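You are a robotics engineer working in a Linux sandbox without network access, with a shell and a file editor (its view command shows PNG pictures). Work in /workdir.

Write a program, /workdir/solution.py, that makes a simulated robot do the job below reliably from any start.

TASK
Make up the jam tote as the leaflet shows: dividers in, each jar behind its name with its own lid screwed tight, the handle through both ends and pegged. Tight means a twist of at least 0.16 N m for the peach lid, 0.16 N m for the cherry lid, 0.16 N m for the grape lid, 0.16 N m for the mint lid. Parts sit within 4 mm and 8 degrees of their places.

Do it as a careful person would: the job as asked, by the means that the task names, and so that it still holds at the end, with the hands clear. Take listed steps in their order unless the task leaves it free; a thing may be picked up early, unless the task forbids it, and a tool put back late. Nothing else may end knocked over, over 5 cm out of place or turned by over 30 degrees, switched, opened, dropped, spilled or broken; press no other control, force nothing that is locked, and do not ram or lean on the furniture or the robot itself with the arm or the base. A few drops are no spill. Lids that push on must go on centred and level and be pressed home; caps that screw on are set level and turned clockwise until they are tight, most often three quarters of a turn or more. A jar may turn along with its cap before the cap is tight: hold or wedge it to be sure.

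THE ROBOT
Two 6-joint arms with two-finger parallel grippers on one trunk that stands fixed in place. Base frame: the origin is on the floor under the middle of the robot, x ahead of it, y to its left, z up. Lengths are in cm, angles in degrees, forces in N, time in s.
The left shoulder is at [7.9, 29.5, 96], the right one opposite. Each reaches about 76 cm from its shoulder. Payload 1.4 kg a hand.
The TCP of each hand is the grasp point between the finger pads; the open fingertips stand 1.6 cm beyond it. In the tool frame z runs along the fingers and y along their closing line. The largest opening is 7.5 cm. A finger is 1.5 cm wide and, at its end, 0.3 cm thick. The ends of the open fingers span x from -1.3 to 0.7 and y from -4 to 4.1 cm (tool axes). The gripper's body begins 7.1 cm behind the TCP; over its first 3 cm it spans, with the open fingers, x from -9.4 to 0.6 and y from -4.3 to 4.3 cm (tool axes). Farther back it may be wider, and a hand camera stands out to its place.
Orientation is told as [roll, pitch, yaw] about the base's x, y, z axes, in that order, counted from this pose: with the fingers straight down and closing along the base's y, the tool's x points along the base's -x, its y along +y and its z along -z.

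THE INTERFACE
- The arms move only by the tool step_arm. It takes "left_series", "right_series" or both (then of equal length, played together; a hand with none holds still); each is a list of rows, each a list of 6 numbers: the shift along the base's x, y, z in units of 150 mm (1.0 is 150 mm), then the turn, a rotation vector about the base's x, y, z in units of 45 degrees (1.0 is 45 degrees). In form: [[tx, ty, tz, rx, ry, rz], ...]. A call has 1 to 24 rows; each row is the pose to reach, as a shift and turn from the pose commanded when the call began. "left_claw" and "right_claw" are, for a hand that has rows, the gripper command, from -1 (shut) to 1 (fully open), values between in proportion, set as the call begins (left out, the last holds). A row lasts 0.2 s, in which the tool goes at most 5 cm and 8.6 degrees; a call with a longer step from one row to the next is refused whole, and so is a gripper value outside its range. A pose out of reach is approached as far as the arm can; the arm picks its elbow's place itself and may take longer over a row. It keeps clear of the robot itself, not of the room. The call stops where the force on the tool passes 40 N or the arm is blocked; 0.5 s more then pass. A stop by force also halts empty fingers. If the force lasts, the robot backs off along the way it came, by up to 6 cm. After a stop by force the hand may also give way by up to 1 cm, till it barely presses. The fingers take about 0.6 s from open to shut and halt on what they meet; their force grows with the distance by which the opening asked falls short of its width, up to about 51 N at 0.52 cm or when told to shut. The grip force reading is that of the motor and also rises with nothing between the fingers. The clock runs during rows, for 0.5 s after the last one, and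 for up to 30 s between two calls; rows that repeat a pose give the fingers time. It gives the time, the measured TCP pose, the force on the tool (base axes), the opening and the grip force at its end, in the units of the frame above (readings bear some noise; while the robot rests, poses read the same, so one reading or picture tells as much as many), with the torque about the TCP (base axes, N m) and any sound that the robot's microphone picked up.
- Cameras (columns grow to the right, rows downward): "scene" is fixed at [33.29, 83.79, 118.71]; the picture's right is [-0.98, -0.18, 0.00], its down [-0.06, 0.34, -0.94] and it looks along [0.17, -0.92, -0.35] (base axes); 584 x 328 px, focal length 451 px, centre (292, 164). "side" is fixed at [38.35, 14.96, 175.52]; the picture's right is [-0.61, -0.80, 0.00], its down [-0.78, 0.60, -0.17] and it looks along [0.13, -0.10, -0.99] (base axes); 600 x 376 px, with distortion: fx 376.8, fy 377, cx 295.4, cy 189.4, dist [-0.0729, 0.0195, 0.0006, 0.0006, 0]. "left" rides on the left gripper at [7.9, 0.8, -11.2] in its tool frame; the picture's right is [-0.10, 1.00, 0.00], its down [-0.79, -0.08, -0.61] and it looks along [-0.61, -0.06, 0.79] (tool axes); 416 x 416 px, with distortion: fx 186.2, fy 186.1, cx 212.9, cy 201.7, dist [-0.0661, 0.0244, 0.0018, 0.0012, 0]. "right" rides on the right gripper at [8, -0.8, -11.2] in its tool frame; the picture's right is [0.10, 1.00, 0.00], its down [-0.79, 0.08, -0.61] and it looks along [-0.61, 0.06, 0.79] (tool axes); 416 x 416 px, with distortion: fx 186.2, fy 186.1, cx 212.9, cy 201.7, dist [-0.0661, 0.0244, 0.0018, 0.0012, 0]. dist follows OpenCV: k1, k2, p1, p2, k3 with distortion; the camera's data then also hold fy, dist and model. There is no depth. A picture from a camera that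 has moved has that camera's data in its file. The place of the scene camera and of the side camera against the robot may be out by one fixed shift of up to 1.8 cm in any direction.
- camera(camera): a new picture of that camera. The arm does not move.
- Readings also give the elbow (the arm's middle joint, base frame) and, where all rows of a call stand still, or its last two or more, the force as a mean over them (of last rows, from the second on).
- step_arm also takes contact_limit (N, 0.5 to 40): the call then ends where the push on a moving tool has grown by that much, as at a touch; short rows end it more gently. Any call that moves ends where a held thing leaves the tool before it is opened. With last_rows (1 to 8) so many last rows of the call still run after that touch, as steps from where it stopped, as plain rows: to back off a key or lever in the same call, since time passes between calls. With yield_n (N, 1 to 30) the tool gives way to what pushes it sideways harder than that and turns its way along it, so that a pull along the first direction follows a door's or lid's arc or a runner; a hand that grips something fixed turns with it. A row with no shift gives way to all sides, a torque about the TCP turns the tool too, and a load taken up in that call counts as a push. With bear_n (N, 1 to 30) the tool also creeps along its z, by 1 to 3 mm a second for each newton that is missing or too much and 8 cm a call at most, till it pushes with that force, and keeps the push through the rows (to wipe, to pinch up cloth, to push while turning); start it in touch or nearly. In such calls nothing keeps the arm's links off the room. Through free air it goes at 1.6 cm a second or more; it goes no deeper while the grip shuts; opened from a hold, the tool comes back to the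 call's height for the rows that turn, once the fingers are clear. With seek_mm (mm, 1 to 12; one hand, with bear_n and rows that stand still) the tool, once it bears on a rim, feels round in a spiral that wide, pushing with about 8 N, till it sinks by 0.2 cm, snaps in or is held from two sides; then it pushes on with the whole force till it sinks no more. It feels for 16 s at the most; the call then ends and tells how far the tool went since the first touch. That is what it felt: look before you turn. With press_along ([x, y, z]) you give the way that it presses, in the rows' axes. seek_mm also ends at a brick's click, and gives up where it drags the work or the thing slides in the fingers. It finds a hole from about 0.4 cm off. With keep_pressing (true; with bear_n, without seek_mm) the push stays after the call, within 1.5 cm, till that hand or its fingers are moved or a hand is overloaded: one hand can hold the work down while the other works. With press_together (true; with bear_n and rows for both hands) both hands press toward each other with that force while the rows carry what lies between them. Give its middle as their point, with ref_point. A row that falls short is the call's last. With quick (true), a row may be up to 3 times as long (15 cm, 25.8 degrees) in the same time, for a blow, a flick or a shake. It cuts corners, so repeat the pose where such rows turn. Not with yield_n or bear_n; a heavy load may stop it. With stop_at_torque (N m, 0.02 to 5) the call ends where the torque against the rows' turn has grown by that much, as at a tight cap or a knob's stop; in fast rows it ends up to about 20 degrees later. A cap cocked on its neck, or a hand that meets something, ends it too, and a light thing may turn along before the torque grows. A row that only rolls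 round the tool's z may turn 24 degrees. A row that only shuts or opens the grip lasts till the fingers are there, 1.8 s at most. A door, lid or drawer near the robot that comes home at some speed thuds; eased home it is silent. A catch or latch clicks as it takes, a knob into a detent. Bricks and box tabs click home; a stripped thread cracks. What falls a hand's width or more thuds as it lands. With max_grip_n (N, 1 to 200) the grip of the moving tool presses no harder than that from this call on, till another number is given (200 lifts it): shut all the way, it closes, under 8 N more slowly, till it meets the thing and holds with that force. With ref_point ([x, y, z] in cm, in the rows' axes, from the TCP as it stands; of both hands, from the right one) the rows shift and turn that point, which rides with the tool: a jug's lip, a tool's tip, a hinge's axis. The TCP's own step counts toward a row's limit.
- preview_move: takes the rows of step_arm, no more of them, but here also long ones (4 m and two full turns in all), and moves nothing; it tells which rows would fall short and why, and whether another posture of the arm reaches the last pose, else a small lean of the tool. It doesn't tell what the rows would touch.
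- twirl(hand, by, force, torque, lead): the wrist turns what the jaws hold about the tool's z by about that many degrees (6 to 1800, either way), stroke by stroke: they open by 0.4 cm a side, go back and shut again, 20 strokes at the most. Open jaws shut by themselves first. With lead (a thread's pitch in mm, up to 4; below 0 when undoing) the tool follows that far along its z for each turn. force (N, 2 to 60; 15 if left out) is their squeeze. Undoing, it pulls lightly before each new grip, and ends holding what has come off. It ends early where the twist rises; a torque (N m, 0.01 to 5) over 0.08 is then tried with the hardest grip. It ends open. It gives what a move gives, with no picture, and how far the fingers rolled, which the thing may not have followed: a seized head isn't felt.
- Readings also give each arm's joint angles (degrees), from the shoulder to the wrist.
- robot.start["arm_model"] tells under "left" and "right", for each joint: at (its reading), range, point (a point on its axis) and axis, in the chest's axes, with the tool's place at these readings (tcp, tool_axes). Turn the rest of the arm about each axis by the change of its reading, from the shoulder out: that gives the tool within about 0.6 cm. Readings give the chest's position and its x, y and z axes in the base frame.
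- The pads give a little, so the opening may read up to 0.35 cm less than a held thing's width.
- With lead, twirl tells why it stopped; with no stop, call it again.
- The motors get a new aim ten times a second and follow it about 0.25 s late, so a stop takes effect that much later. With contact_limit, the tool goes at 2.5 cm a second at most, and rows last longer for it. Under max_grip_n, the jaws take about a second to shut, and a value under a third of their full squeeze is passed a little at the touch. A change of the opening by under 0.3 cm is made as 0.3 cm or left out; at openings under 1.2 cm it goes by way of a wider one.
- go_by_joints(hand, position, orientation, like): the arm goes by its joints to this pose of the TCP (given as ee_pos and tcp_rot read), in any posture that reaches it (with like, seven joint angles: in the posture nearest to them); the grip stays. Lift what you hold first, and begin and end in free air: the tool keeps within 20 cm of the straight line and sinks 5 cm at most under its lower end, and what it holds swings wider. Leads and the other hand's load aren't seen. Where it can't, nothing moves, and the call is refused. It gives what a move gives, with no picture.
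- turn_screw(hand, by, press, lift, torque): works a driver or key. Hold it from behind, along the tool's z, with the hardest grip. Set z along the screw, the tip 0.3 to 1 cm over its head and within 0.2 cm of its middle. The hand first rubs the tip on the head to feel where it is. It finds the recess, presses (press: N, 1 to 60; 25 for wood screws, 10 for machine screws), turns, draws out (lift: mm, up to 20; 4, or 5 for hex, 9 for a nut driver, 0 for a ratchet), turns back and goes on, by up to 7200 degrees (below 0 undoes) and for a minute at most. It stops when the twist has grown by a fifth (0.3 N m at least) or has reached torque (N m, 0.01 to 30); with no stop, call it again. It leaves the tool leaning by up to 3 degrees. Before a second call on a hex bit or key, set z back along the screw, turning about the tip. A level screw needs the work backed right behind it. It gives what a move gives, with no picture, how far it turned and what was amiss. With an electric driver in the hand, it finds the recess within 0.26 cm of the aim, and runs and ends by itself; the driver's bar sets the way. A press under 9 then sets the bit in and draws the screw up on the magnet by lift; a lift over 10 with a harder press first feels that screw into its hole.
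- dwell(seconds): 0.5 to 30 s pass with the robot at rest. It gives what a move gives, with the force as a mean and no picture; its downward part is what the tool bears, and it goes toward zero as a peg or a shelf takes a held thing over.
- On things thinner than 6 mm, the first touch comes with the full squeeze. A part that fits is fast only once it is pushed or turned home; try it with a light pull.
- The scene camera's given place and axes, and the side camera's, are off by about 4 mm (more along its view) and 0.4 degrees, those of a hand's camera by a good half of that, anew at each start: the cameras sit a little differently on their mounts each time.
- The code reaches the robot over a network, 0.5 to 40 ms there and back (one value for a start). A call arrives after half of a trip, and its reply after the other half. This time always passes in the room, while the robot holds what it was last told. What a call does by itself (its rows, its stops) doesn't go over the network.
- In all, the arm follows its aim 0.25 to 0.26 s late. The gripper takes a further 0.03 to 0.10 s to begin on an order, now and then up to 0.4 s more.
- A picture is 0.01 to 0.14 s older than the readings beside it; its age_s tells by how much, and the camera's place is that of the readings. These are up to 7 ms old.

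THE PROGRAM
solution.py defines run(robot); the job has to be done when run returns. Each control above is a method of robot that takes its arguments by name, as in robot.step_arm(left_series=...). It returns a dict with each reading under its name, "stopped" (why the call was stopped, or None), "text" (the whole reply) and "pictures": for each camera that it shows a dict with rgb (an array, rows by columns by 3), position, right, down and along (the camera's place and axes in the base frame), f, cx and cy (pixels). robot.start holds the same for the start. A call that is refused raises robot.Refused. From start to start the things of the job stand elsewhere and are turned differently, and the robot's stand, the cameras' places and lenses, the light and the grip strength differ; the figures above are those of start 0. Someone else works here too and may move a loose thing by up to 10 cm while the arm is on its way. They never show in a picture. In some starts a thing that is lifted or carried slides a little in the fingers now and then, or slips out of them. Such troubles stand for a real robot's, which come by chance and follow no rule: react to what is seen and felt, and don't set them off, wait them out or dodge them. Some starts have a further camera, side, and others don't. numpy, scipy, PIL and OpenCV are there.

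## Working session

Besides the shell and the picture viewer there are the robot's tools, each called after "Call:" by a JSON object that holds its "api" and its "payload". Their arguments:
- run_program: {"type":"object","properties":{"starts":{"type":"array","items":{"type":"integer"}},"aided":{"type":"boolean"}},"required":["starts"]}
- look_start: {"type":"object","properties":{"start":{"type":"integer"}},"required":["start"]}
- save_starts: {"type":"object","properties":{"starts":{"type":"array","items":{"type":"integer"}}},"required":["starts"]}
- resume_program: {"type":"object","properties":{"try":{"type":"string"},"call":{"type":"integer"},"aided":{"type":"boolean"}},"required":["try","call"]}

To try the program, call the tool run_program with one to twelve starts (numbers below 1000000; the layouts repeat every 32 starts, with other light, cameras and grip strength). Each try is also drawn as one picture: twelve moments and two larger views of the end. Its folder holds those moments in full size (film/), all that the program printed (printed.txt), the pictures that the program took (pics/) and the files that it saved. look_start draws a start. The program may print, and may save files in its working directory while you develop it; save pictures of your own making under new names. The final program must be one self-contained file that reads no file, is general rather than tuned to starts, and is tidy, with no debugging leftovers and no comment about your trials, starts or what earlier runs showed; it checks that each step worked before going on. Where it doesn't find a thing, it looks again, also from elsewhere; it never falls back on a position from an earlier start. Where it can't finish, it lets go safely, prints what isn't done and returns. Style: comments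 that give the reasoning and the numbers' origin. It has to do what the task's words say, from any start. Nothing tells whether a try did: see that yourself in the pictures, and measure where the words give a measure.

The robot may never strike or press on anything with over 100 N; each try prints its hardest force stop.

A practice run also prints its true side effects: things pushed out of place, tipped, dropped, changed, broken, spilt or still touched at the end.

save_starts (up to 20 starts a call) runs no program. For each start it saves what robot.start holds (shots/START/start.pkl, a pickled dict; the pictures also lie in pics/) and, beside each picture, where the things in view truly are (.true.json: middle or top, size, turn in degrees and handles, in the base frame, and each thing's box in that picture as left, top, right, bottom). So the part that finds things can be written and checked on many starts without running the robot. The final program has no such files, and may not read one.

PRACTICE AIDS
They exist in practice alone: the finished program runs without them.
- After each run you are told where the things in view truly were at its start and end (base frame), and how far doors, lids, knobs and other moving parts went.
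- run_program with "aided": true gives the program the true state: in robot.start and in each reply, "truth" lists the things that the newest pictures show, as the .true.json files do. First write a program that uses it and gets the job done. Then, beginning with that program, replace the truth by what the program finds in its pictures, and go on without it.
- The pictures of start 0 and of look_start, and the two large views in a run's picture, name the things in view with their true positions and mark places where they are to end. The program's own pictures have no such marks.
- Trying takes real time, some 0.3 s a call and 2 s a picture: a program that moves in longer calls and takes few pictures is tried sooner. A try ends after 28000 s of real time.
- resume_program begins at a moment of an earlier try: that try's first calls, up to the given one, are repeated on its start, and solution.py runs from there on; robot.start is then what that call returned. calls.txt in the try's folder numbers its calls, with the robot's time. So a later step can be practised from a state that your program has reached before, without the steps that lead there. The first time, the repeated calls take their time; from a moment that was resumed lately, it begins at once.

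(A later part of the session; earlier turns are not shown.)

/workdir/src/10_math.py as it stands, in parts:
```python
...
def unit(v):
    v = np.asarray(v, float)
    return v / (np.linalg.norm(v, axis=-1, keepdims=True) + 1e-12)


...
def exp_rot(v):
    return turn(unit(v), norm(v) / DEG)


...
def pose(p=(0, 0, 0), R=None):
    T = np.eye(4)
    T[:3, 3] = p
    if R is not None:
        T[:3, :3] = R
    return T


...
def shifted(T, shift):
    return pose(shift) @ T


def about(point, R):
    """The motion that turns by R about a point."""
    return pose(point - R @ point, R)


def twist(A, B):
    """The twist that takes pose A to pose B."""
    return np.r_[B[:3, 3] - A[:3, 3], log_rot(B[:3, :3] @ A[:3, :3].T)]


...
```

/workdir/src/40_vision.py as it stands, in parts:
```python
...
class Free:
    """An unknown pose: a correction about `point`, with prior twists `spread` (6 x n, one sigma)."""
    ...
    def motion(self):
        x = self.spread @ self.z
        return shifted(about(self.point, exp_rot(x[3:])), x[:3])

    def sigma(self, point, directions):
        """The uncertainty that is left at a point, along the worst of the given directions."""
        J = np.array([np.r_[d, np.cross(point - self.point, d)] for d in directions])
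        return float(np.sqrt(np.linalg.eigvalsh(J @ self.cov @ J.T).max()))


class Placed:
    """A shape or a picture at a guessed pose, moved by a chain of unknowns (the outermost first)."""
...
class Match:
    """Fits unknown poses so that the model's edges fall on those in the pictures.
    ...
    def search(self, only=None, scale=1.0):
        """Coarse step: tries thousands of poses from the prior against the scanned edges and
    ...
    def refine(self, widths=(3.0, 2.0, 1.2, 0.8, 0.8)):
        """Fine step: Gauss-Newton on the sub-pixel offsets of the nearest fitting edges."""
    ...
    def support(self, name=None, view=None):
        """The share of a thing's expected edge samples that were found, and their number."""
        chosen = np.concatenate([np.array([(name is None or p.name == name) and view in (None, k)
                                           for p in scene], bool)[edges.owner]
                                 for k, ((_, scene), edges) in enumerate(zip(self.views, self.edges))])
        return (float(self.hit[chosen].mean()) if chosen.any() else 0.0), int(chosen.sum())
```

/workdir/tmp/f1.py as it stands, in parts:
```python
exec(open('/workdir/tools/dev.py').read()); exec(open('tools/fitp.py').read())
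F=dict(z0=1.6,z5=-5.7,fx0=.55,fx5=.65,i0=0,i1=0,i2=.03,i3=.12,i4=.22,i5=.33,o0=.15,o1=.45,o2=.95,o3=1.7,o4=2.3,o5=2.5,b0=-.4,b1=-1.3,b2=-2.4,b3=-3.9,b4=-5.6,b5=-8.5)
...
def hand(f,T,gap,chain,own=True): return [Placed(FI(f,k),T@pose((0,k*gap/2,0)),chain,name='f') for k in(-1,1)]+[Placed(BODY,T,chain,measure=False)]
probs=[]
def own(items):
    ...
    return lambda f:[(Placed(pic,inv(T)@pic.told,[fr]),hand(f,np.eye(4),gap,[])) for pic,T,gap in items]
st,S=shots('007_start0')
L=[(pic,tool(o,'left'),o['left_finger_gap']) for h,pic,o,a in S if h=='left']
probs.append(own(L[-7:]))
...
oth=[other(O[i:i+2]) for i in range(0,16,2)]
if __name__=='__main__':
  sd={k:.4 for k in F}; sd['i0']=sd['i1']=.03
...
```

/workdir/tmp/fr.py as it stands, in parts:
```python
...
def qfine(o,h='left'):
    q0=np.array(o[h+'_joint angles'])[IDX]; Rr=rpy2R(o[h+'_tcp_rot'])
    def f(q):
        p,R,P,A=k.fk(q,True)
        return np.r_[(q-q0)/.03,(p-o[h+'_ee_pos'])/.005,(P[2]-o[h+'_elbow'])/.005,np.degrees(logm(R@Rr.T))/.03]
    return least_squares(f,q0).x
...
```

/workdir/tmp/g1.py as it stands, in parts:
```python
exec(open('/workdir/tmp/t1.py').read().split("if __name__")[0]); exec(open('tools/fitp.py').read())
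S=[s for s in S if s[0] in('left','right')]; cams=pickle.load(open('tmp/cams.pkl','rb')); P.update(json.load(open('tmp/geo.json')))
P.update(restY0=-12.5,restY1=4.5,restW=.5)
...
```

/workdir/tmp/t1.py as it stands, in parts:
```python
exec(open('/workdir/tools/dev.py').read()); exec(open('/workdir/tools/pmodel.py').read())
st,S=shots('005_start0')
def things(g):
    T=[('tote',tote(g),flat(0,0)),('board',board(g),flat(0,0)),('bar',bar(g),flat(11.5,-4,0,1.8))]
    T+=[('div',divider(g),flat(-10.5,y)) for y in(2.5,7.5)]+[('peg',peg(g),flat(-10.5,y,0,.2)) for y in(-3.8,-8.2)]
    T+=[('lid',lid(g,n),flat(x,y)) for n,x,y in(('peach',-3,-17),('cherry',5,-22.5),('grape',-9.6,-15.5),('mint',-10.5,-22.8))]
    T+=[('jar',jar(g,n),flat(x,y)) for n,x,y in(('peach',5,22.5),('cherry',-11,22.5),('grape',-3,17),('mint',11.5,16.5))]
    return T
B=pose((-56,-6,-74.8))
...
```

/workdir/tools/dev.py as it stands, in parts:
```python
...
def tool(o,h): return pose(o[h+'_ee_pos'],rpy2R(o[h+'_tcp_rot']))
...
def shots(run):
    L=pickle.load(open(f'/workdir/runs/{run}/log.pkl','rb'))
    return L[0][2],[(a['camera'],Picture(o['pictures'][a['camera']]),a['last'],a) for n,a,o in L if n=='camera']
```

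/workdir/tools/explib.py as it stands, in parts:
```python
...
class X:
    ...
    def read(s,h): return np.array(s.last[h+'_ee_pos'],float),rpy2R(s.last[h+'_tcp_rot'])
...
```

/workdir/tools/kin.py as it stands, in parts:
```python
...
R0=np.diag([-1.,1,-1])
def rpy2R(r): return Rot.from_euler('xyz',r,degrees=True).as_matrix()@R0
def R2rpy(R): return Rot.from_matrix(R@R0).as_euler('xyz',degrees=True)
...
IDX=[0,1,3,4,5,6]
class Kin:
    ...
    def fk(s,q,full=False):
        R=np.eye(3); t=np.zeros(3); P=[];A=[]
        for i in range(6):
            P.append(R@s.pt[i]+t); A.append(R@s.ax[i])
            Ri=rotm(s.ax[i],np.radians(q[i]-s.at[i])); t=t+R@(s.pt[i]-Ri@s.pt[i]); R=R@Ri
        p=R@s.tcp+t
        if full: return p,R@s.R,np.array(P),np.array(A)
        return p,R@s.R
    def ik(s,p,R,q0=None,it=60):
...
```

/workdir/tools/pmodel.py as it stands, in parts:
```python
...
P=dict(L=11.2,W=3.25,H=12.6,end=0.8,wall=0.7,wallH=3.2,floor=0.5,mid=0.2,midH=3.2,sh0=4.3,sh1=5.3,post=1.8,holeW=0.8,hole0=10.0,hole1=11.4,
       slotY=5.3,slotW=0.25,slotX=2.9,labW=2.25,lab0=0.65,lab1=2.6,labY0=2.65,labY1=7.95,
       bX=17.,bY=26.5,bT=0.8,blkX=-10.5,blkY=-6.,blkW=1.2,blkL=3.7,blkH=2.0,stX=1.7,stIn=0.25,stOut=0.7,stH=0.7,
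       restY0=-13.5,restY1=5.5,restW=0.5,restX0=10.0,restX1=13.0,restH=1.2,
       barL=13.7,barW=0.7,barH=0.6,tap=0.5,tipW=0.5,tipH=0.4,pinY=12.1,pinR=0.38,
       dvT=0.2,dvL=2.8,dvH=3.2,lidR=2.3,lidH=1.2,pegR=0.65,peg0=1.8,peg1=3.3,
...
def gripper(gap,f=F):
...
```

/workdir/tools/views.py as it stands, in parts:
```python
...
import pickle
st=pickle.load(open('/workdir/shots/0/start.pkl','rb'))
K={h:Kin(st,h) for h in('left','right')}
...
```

View /workdir/tmp/a.png

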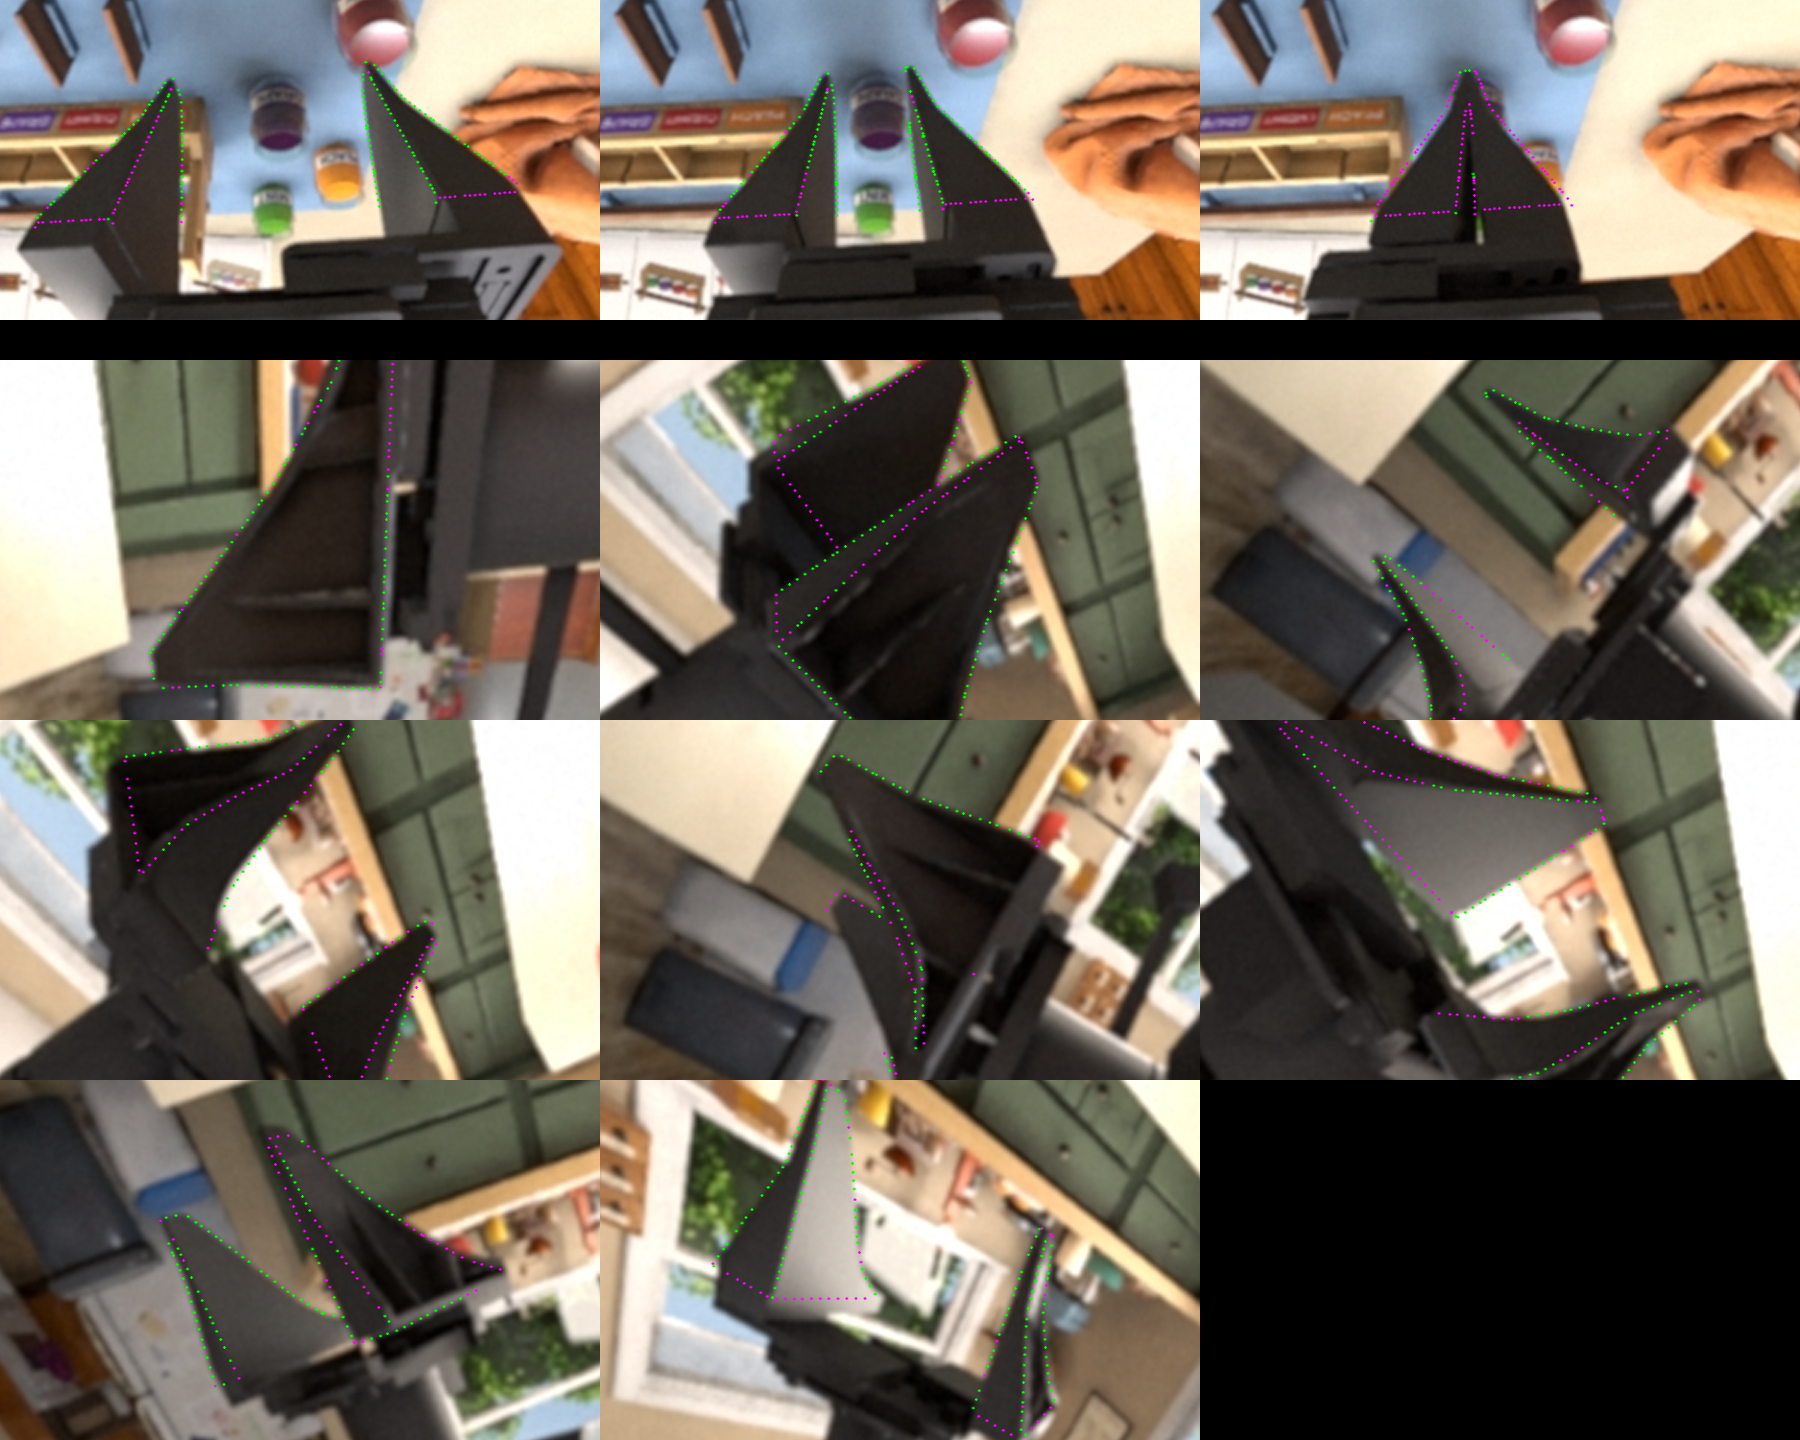

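```bash
cd /workdir; cat > tmp/e1.py <<'E'
exec(open('/workdir/tmp/t1.py').read().split("if __name__")[0]); exec(open('tools/kin.py').read().replace('def rpy2R','def _rpy2R'))
ns={'__name__':'x'}; exec(open('tmp/f1.py').read().split('probs=[]')[0],ns)
P.update(json.load(open('tmp/geo.json'))); P.update(L=11.2,W=3.25,H=12.6,end=.8,wall=.8,wallH=3.8,midH=3.8,sh0=3.8,sh1=5,post=1.8,holeW=.8,hole0=10,hole1=11.4,restY0=-12.5,restY1=4.5,restW=.5,barH=.6,barW=.7,dvH=3.2,dvL=2.8,dvT=.2,lidH=1.2,mid=.2,slotY=5.3,slotW=.27,floor=.6)
TH=things(P); out=[]
for run in('005_start0','007_start0'):
  st,S=shots(run); K={h:Kin(st,h) for h in('left','right')}
  for h in K:
    V=[s for s in S if s[0]==h]
    if not V: continue
    fr=Free((8,0,-11.2),np.diag([.2]*3+[.25*DEG]*3))
    views=[(Placed(pic,inv(tool(o,h))@pic.told,[fr]),ns['hand'](ns['F'],np.eye(4),o[h+'_finger_gap'],[])) for _,pic,o,a in V if o[h+'_finger_gap']>1][:14]
    m=Match(views); m.search(); m.refine(); print(run,h,'mount',fr.spread@fr.z*[1,1,1,57,57,57],m.support())
    for _,pic,o,a in V:
        Tt=B@tool(o,h); C=fr.motion()@inv(tool(o,h))@pic.told
        f=Free(Tt[:3,3],np.diag([.9]*3+[3*DEG]*3)); cam=Placed(pic,Tt@C,[f])
        sc=[Placed(s,T,name=n,measure=n!='jar') for n,s,T in TH]+[Placed(gripper(o[h+'_finger_gap']),Tt,[f],measure=False)]
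        m=Match([(cam,sc)]); m.search(); m.search(scale=.3); m.refine(); T=inv(B)@f.motion()@Tt
        q=np.array(o[h+'_joint angles'])[IDX]; qt,e=K[h].ik(T[:3,3],T[:3,:3],q)
        x=twist(tool(o,h),T)*[1,1,1,57.3,57.3,57.3]
        print(q.round(0),'dq',qt-q,'tw',x,'cmd-q',(a['q'][h]-q).round(1),'%.2f %d'%m.support(),'%.2f'%f.sigma(Tt[:3,3],np.eye(3)))
        out.append(dict(run=run,h=h,q=q,T=T,cov=f.cov,sup=m.support(),cmd=a['q'][h],read=tool(o,h)))
pickle.dump(out,open('tmp/err.pkl','wb'))
E
export OMP_NUM_THREADS=1; time python3 tmp/e1.py
```

```text
005_start0 left mount [-0.05 -0.23 -0.13 -0.08 -0.15 -0.02] (0.400297072302703, 2760)
[  4.  22. 146. -55. 100.   4.] dq [ 1.35 -0.47  0.59 -0.4   3.21  3.7 ] tw [-0.22 -0.33  0.22 -2.1  -0.84  3.12] cmd-q [-0.1  0.7  0.6 -0.8  0.5 -0.4] 0.76 280 0.07
[-17.  32. 105.  44.  89.  75.] dq [ 0.29 -0.07  0.08 -0.26  0.48  2.81] tw [ 0.24  0.02 -0.03  0.59  0.    2.55] cmd-q [-0.1  1.1 -0.8  0.6 -0.5  0.5] 0.75 118 0.89
[ -4.  21. 127. -14.  62. -25.] dq [ 0.86 -0.4   0.14  0.15  3.22  3.78] tw [-0.09  0.   -0.03 -0.34  1.5   3.86] cmd-q [ 0.5  0.8  1.  -1.2 -0.3 -0.4] 0.70 596 0.04
[ 36.  31. 122. -26. 126.  10.] dq [ 1.27 -0.11  0.    0.22  3.28  3.37] tw [-0.35 -0.27  0.31 -1.32 -1.49  2.89] cmd-q [-0.1  1.  -0.9 -1.1  0.6  0.6] 0.74 1202 0.01
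[ 21.  20. 133. -29.  70. -43.] dq [ 1.44 -0.34 -0.03  0.24  3.75  3.58] tw [-0.17 -0.16 -0.03 -0.25  1.2   3.63] cmd-q [-0.4  1.5 -0.2 -1.  -0.5 -0.7] 0.75 1422 0.01
[  44.   31.  113.   42.  108. -114.] dq [ 1.32  0.03  0.01 -0.74  3.22  4.06] tw [ 0.23 -0.04  0.53  1.09 -3.88  2.26] cmd-q [ 0.3  0.8 -0.5  0.3  0.7 -0.2] 0.82 439 0.03
[ 34.  64.  39.  51. 119. -30.] dq [ 1.16  0.56 -1.02  0.52  3.12  3.58] tw [-0.39 -0.51  0.26  0.26 -2.21  2.98] cmd-q [-0.5  2.3 -1.7  0.7  0.5  0.5] 0.72 1307 0.01
[ 30.  48.  73.  18. 118.  -3.] dq [ 1.24  0.18 -0.42  0.45  3.24  3.52] tw [-0.34 -0.5   0.25 -0.27 -1.54  3.28] cmd-q [-0.4  1.6  0.1 -0.8 -0.5  0.5] 0.76 1507 0.01
[ 35.  35. 108. -24. 113.   3.] dq [ 0.89 -0.11 -0.18  0.4   3.16  3.17] tw [-0.25 -0.11  0.17 -1.5  -0.38  3.3 ] cmd-q [ 0.2  1.2  0.4 -0.9 -0.3  0.6] 0.80 1238 0.01
[-2. 64. 52. 25. 32.  2.] dq [ 0.78  0.17 -0.37  0.37  3.12  3.43] tw [ 0.15 -0.44 -0.4   1.15  3.07  2.62] cmd-q [ 0.3  1.3 -1.1  0.7 -0.9  0.2] 0.80 477 0.02
[ -6.  48.  95. -29.  32.  40.] dq [ 0.97 -0.25  0.36 -0.12  2.85  3.62] tw [ 0.29 -0.67 -0.01 -0.91  2.92  2.42] cmd-q [-0.2  1.4  0.  -0.6  0.1  0.3] 0.82 467 0.02
[ 23.  58.  48.  56.  70. -65.] dq [ 1.07  0.25 -0.57  0.08  3.58  3.75] tw [-0.11  0.01 -0.1   2.43  0.01  3.59] cmd-q [ 0.1  1.8 -0.6  0.8  0.4 -0.7] 0.81 1269 0.01
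[ 14.  37.  81.  42.  85. 102.] dq [ 1.17 -0.3   0.33 -0.18  2.71  3.59] tw [ 0.07 -0.24 -0.09  1.3  -0.2   3.19] cmd-q [-0.2  0.9  0.6 -0.8  0.4  0.7] 0.84 1034 0.02
[ 28.  61.  56.  24. 102. -76.] dq [ 0.86  0.41 -0.49  0.12  3.17  3.53] tw [-0.33 -0.04  0.07 -0.09 -0.85  3.82] cmd-q [ 0.   1.6  0.2 -0.8  0.4 -0.6] 0.85 852 0.01
005_start0 right mount [ 0.03 -0.08 -0.13  0.   -0.01  0.1 ] (0.3784785598752894, 2572)
[ 40.  35. 120. -33. 124.  48.] dq [-0.17  2.53 -3.02  3.11  1.43 -4.72] tw [ 0.5  -0.63 -1.4  -6.56  1.54  0.7 ] cmd-q [-0.1  0.6  0.4  0.   0.7  0.2] 0.80 1178 0.01
[  52.   38.   99.   42.  102. -107.] dq [-0.88  2.55 -2.73  3.75  2.71 -4.32] tw [ 0.79 -0.96 -0.43 -5.31  0.82  3.39] cmd-q [ 0.1  1.1 -1.3  0.1 -0.4 -0.4] 0.87 607 0.02
[ 30.  42.  96.  10.  40. -42.] dq [ 0.53  2.85 -4.3   6.15  2.79 -4.19] tw [ 0.32 -0.22 -1.46 -4.08 -0.61  1.49] cmd-q [-0.6  0.7 -1.1  0.3 -0.9  0.3] 0.77 795 0.01
[ 24.  28. 134. -37. 112.  17.] dq [ 0.37  2.3  -3.4   4.36  1.8  -3.85] tw [ 0.32 -0.4  -1.04 -5.56  2.69  1.09] cmd-q [-0.6  0.6  0.   0.2  0.4  0.3] 0.82 694 0.02
[14. 51. 71. 42. 75. 32.] dq [ 0.89  3.84 -6.22  5.82  2.8  -3.06] tw [-0.05 -0.19 -0.85 -4.02  1.7   3.12] cmd-q [-0.6  0.8 -1.1  0.7 -0.9  0.4] 0.86 1400 0.01
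[ 49.  69.  37.  52. 116. -66.] dq [ 0.06  6.12 -9.86  7.28  2.39 -4.03] tw [ 0.25 -0.53 -0.83 -6.37  0.85  2.54] cmd-q [ 0.   0.   0.8 -0.2  1.  -0.3] 0.85 1110 0.01
[ 36.  69.  33.  42. 106.  14.] dq [  0.38  10.24 -18.8   12.19   2.39  -3.83] tw [-0.16 -0.77 -1.16 -6.01  1.37  2.11] cmd-q [-0.4  1.5 -1.1  0.3 -0.5  0.5] 0.81 1729 0.01
[ 20.  41.  89.  14.  28. -70.] dq [ 0.95  2.8  -4.46  6.08  2.87 -3.7 ] tw [ 0.29  0.29 -1.4  -3.64 -0.07  0.94] cmd-q [-0.5  0.6 -0.6  0.1 -1.  -0.4] 0.82 662 0.01
[  7.  55.  97. -48.  46.  60.] dq [ 1.01  2.07 -4.51  6.11  2.4  -3.34] tw [ 1.1   0.66 -1.53 -3.21  1.06 -0.59] cmd-q [-0.5  1.   0.3  0.1  0.7  0.4] 0.76 638 0.01
[ 35.  63.  42.  64.  72. -90.] dq [  0.43   5.98 -10.     8.08   3.01  -3.34] tw [-0.02 -0.61 -1.03 -4.58  0.49  3.08] cmd-q [ 0.1  0.9 -0.5  0.5  0.5 -0.4] 0.74 1115 0.01
[10. 61. 54. 40. 91. 99.] dq [ 0.87  4.74 -8.45  7.02  2.55 -3.18] tw [-0.3   0.2  -1.21 -4.09  2.78  2.83] cmd-q [-0.5  0.8 -0.4  0.1  0.5  0.5] 0.90 421 0.02
[ 14.  52.  90. -24.  52. -75.] dq [ 0.71  2.51 -4.48  6.12  2.54 -3.36] tw [ 0.67  0.14 -1.57 -4.    1.11 -0.19] cmd-q [ 0.1  1.3  0.1  0.2 -0.7 -0.4] 0.84 410 0.02
[ 49.  44.  70.  48. 100. -94.] dq [ 0.13  3.36 -3.88  4.48  2.62 -3.78] tw [ 0.28 -0.47 -0.96 -5.81  0.4   3.  ] cmd-q [-0.3  0.7 -1.   0.4  0.9 -0.3] 0.87 1186 0.02
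007_start0 left mount [-0.1  -0.28 -0.19 -0.16  0.13  0.01] (0.5857607752037821, 2728)
[ 28.  33.  80.  31. 107.  22.] dq [ 0.88 -0.36  0.47 -0.24  3.05  3.48] tw [-0.08 -0.1   0.18 -0.07 -1.29  3.61] cmd-q [ 0.2  1.4 -1.  -0.8  0.5  0.6] 0.83 1541 0.02
[ 28.  36.  80.  29. 107.  22.] dq [ 1.07 -0.25  0.69 -0.56  2.97  3.39] tw [-0.2  -0.33  0.04 -0.01 -1.26  3.28] cmd-q [-0.1 -1.2 -1.2  1.   0.8  0.7] 0.84 1553 0.02
[ 28.  35.  79.  30. 108.  23.] dq [ 1.12 -0.21  0.42 -0.27  3.06  3.5 ] tw [-0.16 -0.31  0.1  -0.03 -1.32  3.48] cmd-q [ 0.  -0.7 -0.5  0.3  0.  -0.1] 0.80 1575 0.02
[ 28.  36.  80.  31. 107.  22.] dq [ 0.82 -0.1   0.42 -0.34  2.9   3.41] tw [-0.09 -0.15  0.05  0.13 -1.22  3.47] cmd-q [ 0.2 -1.1 -1.2 -1.   1.   1. ] 0.82 1519 0.02
[ 28.  35.  79.  30. 108.  22.] dq [ 0.97 -0.07  0.45 -0.29  3.07  3.53] tw [-0.12 -0.26  0.08 -0.01 -1.34  3.46] cmd-q [ 0.  -0.8 -0.5 -0.1  0.1 -0. ] 0.84 1561 0.02
[ 28.  33.  78.  29. 107.  23.] dq [ 1.15 -0.24  0.45 -0.38  3.01  3.55] tw [-0.16 -0.42  0.19 -0.45 -1.22  3.42] cmd-q [ 0.   1.5  0.3  1.3  0.9 -0.4] 0.83 1148 0.02
[ 28.  35.  79.  30. 108.  22.] dq [ 1.06 -0.19  0.3  -0.24  3.09  3.56] tw [-0.12 -0.27  0.13 -0.14 -1.33  3.49] cmd-q [ 0.  -0.2  0.1  0.   0.1 -0. ] 0.84 1566 0.02
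[ 28.  34.  78.  29. 107.  23.] dq [ 1.19 -0.2   0.41 -0.38  3.01  3.59] tw [-0.17 -0.41  0.16 -0.49 -1.18  3.35] cmd-q [-0.1  1.1  0.5  1.2  1.1 -0.7] 0.86 1226 0.02
[ 28.  34.  79.  30. 108.  22.] dq [ 1.06 -0.14  0.36 -0.22  3.07  3.52] tw [-0.13 -0.25  0.14 -0.16 -1.31  3.47] cmd-q [ 0.   0.5 -0.5  0.2  0.   0.1] 0.87 1558 0.02
[ 29.  36.  81.  31. 109.  23.] dq [ 1.2  -0.11  0.43 -0.32  3.12  3.52] tw [-0.18 -0.33  0.    0.24 -1.4   3.4 ] cmd-q [-0.2 -1.9 -1.9 -0.5 -0.8 -0.7] 0.86 1419 0.01
[ 28.  35.  79.  30. 108.  23.] dq [ 1.11 -0.12  0.32 -0.2   3.08  3.51] tw [-0.14 -0.32  0.11 -0.09 -1.31  3.41] cmd-q [ 0.  -0.7 -0.   0.   0.1 -0.1] 0.85 1581 0.02
[ 28.  36.  78.  32. 107.  23.] dq [ 1.05 -0.1   0.38 -0.15  3.    3.55] tw [-0.17 -0.34  0.06 -0.02 -1.23  3.43] cmd-q [ 0.  -1.7  1.2 -1.3  1.  -0.8] 0.85 1561 0.02
[ 28.  36.  79.  30. 108.  23.] dq [ 1.12 -0.2   0.46 -0.33  3.17  3.48] tw [-0.16 -0.3   0.08  0.   -1.33  3.41] cmd-q [ 0.1 -0.9 -0.3 -0.3  0.1 -0.1] 0.83 1554 0.02
[  21.   11.  161.  -61.   27. -112.] dq [ 1.48 -0.76  0.46 -0.26  3.96  3.58] tw [ 0.26 -0.17 -0.29  0.65  2.49  2.8 ] cmd-q [ 0.4  0.8  0.1  0.6  0.1 -0.5] 0.80 324 0.11
[  21.   11.  161.  -61.   27. -112.] dq [ 1.49 -0.87  0.42 -0.06  3.98  3.63] tw [ 0.29 -0.17 -0.26  0.67  2.58  2.81] cmd-q [ 0.4  0.8  0.1  0.6  0.1 -0.5] 0.81 323 0.11
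[ 14.  27. 141. -75.  40.  65.] dq [ 1.27 -0.27  0.35 -0.14  3.09  3.13] tw [ 0.15 -0.59  0.21 -1.28  2.68  1.89] cmd-q [-0.4  0.7 -1.1 -0.5  0.6  1.1] 0.85 1066 0.03
[ 14.  27. 141. -75.  40.  66.] dq [ 1.31 -0.12  0.17 -0.24  3.17  3.41] tw [ 0.18 -0.61  0.22 -1.37  2.84  1.89] cmd-q [-0.4  0.7 -1.1 -0.5  0.6  0.7] 0.86 1054 0.03
[ 13. -11. 157. -62.  36. -34.] dq [ 0.02 -0.11 -0.    0.27  0.02 -0.08] tw [ 0.    0.   -0.01  0.05 -0.    0.  ] cmd-q [ 0.6  0.   0.9  1.   0.  -0.6] 0.00 4 0.90
[ 13. -11. 157. -62.  36. -34.] dq [ 0.05 -0.08 -0.03  0.12  0.06 -0.03] tw [ 0.    0.   -0.    0.02 -0.    0.01] cmd-q [ 0.6  0.   0.8  1.   0.  -0.6] 0.00 5 0.90
[  7.  19. 156. -75.  40.  62.] dq [ 1.18 -0.09  0.04 -0.12  2.81  3.27] tw [ 0.35 -0.4   0.15 -1.38  2.55  2.04] cmd-q [-0.3  1.1 -1.  -1.6  0.5  1.2] 0.79 1095 0.03
[  7.  19. 156. -76.  40.  63.] dq [ 1.2   0.03 -0.01 -0.34  2.9   3.56] tw [ 0.36 -0.43  0.21 -1.55  2.6   2.05] cmd-q [-0.3  1.1 -1.  -1.3  0.5  0.7] 0.78 1082 0.03
[ 17. -11. 166. -76.  44. -40.] dq [ 0.38  1.46  0.24 -3.38  0.83  2.09] tw [-0.   -0.09  0.18 -1.59  0.32  0.15] cmd-q [ 0.2 -0.1  0.5  0.7  0.5 -0.6] 0.67 7 0.90
[ 17. -11. 166. -76.  44. -40.] dq [ 0.38  1.39  0.29 -3.36  0.9   2.2 ] tw [-0.   -0.09  0.19 -1.62  0.44  0.21] cmd-q [ 0.1 -0.2  0.5  0.7  0.3 -0.6] 0.69 8 0.90
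[ 10.  18. 159. -78.  44.  63.] dq [ 1.23 -0.17 -0.    0.04  3.15  3.39] tw [ 0.39 -0.37  0.21 -1.43  2.54  2.23] cmd-q [-0.5  0.5 -1.  -0.6 -0.6  0.8] 0.79 1016 0.04
[ 10.  18. 159. -78.  44.  64.] dq [ 1.07  0.16 -0.09 -0.33  2.94  3.54] tw [ 0.41 -0.35  0.19 -1.58  2.58  2.16] cmd-q [-0.5  0.6 -1.  -0.6 -0.6  0.4] 0.80 1016 0.04
[ 11.  -6. 140. -31.  29. -26.] dq [ 0.09  0.06 -0.02 -0.01  0.05  0.01] tw [0. 0. 0. 0. 0. 0.] cmd-q [ 0.2  0.9 -0.9  0.7 -0.1 -0.5] 0.00 0 0.90
[ 11.  -6. 140. -31.  29. -26.] dq [ 0.1   0.   -0.03 -0.05  0.06  0.01] tw [0. 0. 0. 0. 0. 0.] cmd-q [ 0.2  0.8 -0.9  0.7 -0.1 -0.5] 0.00 0 0.90
[ 15.   1. 165. -72.  58.  34.] dq [ 0.82  0.15  0.21 -0.53  2.76  3.09] tw [ 0.22 -0.09  0.13 -2.07  1.98  2.1 ] cmd-q [ 0.4  0.5  1.  -1.9  0.7  1.4] 0.83 742 0.05
[ 15.   1. 165. -73.  58.  34.] dq [ 0.78  0.41  0.14 -0.87  2.68  3.29] tw [ 0.26 -0.09  0.14 -2.22  2.01  2.16] cmd-q [ 0.4  0.5  0.9 -1.8  0.5  1.1] 0.82 747 0.05
[ 12.  25. 100.  44.  91.  12.] dq [ 0.75 -0.38  0.58 -0.81  2.79  3.66] tw [ 0.14  0.04 -0.02  1.79 -1.13  3.39] cmd-q [ 0.5  1.2 -1.2  0.7  0.8 -0.6] 0.77 1168 0.03
[ 12.  25. 100.  44.  91.  12.] dq [ 0.64 -0.31  0.42 -0.67  2.74  3.55] tw [ 0.14  0.04 -0.    1.78 -1.07  3.38] cmd-q [ 0.4  1.2 -1.2  0.7  0.8 -0.5] 0.77 1174 0.03
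[ 12.  25. 100.  44.  91.  12.] dq [ 0.7  -0.29  0.4  -0.7   2.73  3.62] tw [ 0.14  0.01 -0.02  1.78 -1.09  3.39] cmd-q [ 0.4  1.2 -1.2  0.7  0.8 -0.4] 0.76 1194 0.03
[ 12.  25. 100.  44.  91.  12.] dq [ 0.71 -0.3   0.45 -0.67  2.74  3.58] tw [ 0.15  0.02 -0.    1.78 -1.05  3.34] cmd-q [ 0.4  1.2 -1.1  0.7  0.7 -0.4] 0.77 1245 0.03
[ 12.  25. 100.  44.  92.  12.] dq [ 0.7  -0.27  0.29 -0.49  2.74  3.59] tw [ 0.14  0.04  0.    1.79 -1.03  3.36] cmd-q [ 0.4  1.2 -1.1  0.7  0.6 -0.4] 0.77 1300 0.03
[ 12.  25. 100.  44.  92.  12.] dq [ 0.7  -0.19  0.18 -0.42  2.72  3.6 ] tw [ 0.14  0.04  0.    1.77 -1.02  3.36] cmd-q [ 0.4  1.2 -1.1  0.7  0.5 -0.4] 0.78 1341 0.02
[ 12.  25. 100.  44.  92.  12.] dq [ 0.76 -0.29  0.41 -0.56  2.75  3.63] tw [ 0.13  0.02  0.01  1.77 -1.06  3.34] cmd-q [ 0.4  1.2 -1.   0.7  0.4 -0.4] 0.78 1334 0.03
real	0m15.517s
user	0m15.175s
sys	0m0.428s
```

```bash
cd /workdir; cat > tmp/e2.py <<'E'
exec(open('/workdir/tools/dev.py').read()); exec(open('tools/kin.py').read().replace('def rpy2R','def _rpy2R'))
from scipy.optimize import least_squares
D=pickle.load(open('tmp/err.pkl','rb')); st=pickle.load(open('shots/0/start.pkl','rb'))
def model(K,x,d):
    q=d['q']; p,R,P,A=K.fk(q,True)
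    pts=[(P[1]+P[2])/2,(P[2]+P[3])/2,P[4],(P[5]+p)/2-2.2*R[:,0]]; m=[1.5,1.0,.8,.8]; first=[1,2,3,5]
    tau=np.array([sum(mm*9.81*np.cross((c-P[j])/100,-EZ)@A[j] for c,mm,f in zip(pts,m,first) if f>=j) for j in range(6)])
    dq=x[:6]+x[12:18]*tau+x[24:30]*np.clip((d['cmd']-q)/.5,-1,1)+x[30:36]*np.radians(q-[20,40,90,0,90,0])
    p,R,P,A=K.fk(q+dq,True)
    p=p+x[36]*unit(P[2]-P[1])+x[37]*unit(P[3]-P[2])
    T=pose(p,R); T=about(P[0],exp_rot(x[9:12]*DEG))@T; T=shifted(T,x[6:9])
    return T@pose(x[18:21],exp_rot(x[21:24]*DEG))
for h in('left','right'):
    K=Kin(st,h); V=[d for d in D if d['h']==h and d['sup'][1]>200 and d['sup'][0]>.6 and d['cov'][0,0]<.1 and d['cov'][1,1]<.1]
    for name,on in(('off',[]),('+base',['b']),('+comp',['c']),('+len',['l']),('+gear',['g']),('+b,c',['b','c']),('+b,c,t',['b','c','t']),('+b,c,t,l',list('bctl')),('+b,c,t,p',list('bctp')),('all',list('bctlpg'))):
        s=np.full(38,1e-5); s[:6]=3
        if 'b' in on: s[6:9]=1; s[9:12]=1
        if 'c' in on: s[12:18]=.5
        if 't' in on: s[18:21]=.1; s[21:24]=.3
        if 'p' in on: s[24:30]=.2
        if 'g' in on: s[30:36]=.5
        if 'l' in on: s[36:]=.3
        res=lambda x:np.array([twist(model(K,x,d),d['T'])*[1,1,1,57.3,57.3,57.3] for d in V])
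        r=least_squares(lambda z:np.r_[(res(z*s)/[.06,.06,.06,.15,.15,.15]).ravel(),z],np.zeros(38),max_nfev=5); x=r.x*s
        print(h,name,len(V),'rms',np.sqrt((res(x)**2).mean(0)),'max',np.abs(res(x)).max(0))
        if name in('off','+b,c','all'): print('   off',x[:6],'base',x[6:12],'comp',x[12:18],'\n   tool',x[18:24],'play',x[24:30],'gear',x[30:36],'len',x[36:])
E
export OMP_NUM_THREADS=1; time python3 tmp/e2.py
```

```text
left off 43 rms [0.09 0.12 0.08 0.23 0.22 0.24] max [0.15 0.28 0.18 0.52 0.71 0.5 ]
   off [ 1.   -0.11  0.22 -0.3   2.98  3.48] base [-0. -0.  0.  0. -0. -0.] comp [-0.  0.  0.  0. -0. -0.] 
   tool [ 0.  0. -0. -0.  0. -0.] play [-0. -0.  0. -0. -0. -0.] gear [ 0.  0. -0.  0. -0. -0.] len [ 0. -0.]
left +base 43 rms [0.1  0.12 0.07 0.18 0.22 0.21] max [0.18 0.22 0.15 0.46 0.71 0.46]
left +comp 43 rms [0.07 0.12 0.07 0.21 0.13 0.22] max [0.2  0.22 0.13 0.43 0.3  0.42]
left +len 43 rms [0.09 0.12 0.07 0.23 0.22 0.24] max [0.17 0.29 0.15 0.52 0.7  0.5 ]
left +gear 43 rms [0.08 0.12 0.07 0.21 0.18 0.23] max [0.23 0.26 0.14 0.47 0.47 0.54]
left +b,c 43 rms [0.07 0.12 0.07 0.12 0.12 0.18] max [0.16 0.21 0.16 0.26 0.26 0.43]
   off [ 0.71  0.19 -0.16 -0.74  2.75  3.5 ] base [-0.03 -0.13 -0.08 -0.02 -0.73 -0.08] comp [-0.    0.03  0.06  0.44  0.73 -0.  ] 
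   tool [-0.  0.  0.  0.  0. -0.] play [-0. -0. -0. -0. -0. -0.] gear [-0. -0. -0. -0.  0. -0.] len [0. 0.]
left +b,c,t 43 rms [0.06 0.11 0.06 0.11 0.12 0.12] max [0.12 0.2  0.12 0.25 0.33 0.31]
left +b,c,t,l 43 rms [0.06 0.11 0.06 0.11 0.11 0.12] max [0.13 0.23 0.14 0.25 0.29 0.32]
left +b,c,t,p 43 rms [0.05 0.07 0.05 0.08 0.11 0.09] max [0.15 0.19 0.1  0.19 0.3  0.2 ]
left all 43 rms [0.05 0.07 0.04 0.08 0.1  0.08] max [0.13 0.19 0.09 0.21 0.31 0.18]
   off [ 0.74  0.04  0.31 -0.53  2.83  3.42] base [-0.04 -0.18 -0.13 -0.11 -0.92 -0.08] comp [ 0.    0.03  0.05  0.2   0.29 -0.  ] 
   tool [-0.02  0.07  0.02  0.01  0.17 -0.09] play [-0.2  -0.04 -0.   -0.04 -0.09 -0.04] gear [ 0.17 -0.07 -0.23 -0.23 -0.07 -0.01] len [0.03 0.07]
right off 13 rms [0.35 0.38 0.27 0.47 0.29 0.42] max [0.57 0.95 0.62 0.81 0.69 0.84]
   off [ 0.5   2.68 -3.61  4.34  2.48 -3.33] base [ 0.  0.  0. -0. -0. -0.] comp [-0. -0. -0. -0. -0.  0.] 
   tool [ 0.  0.  0. -0.  0. -0.] play [-0. -0. -0.  0. -0. -0.] gear [-0. -0.  0.  0.  0. -0.] len [0. 0.]
right +base 13 rms [0.11 0.12 0.08 0.14 0.19 0.21] max [0.25 0.18 0.19 0.42 0.34 0.56]
right +comp 13 rms [0.35 0.35 0.27 0.48 0.35 0.43] max [0.65 0.78 0.63 0.91 0.92 0.93]
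right +len 13 rms [0.27 0.38 0.28 0.36 0.22 0.41] max [0.6  0.89 0.59 0.68 0.44 0.83]
right +gear 13 rms [0.27 0.23 0.28 0.42 0.38 0.43] max [0.58 0.62 0.62 0.77 0.95 1.01]
right +b,c 13 rms [0.1  0.12 0.07 0.09 0.18 0.18] max [0.18 0.21 0.13 0.18 0.39 0.5 ]
   off [ 0.88  0.6  -0.93  3.48  1.82 -2.62] base [ 1.33  0.13 -0.36 -0.62 -1.06  0.1 ] comp [ 0.    0.02  0.16  0.03  0.31 -0.  ] 
   tool [-0.  0.  0. -0. -0. -0.] play [-0. -0. -0. -0. -0. -0.] gear [-0. -0. -0.  0. -0. -0.] len [-0. -0.]
right +b,c,t 13 rms [0.08 0.09 0.05 0.08 0.1  0.15] max [0.2  0.15 0.09 0.18 0.26 0.42]
right +b,c,t,l 13 rms [0.08 0.09 0.04 0.09 0.1  0.15] max [0.18 0.17 0.07 0.16 0.22 0.4 ]
right +b,c,t,p 13 rms [0.08 0.06 0.04 0.09 0.11 0.1 ] max [0.16 0.15 0.06 0.2  0.35 0.22]
right all 13 rms [0.06 0.05 0.03 0.08 0.12 0.07] max [0.13 0.12 0.06 0.19 0.37 0.15]
   off [ 0.75  1.65 -0.11  2.25  2.02 -2.65] base [ 1.4   0.2   0.11 -0.48 -0.93  0.08] comp [ 0.   -0.   -0.07  0.73  0.01 -0.  ] 
   tool [-0.08  0.08  0.1  -0.12 -0.11 -0.08] play [-0.18 -0.08 -0.02  0.07 -0.09 -0.07] gear [ 0.09 -0.01  0.03  0.34 -0.27  0.01] len [-0.18 -0.19]
real	1m5.280s
user	1m5.185s
sys	0m0.052s
```

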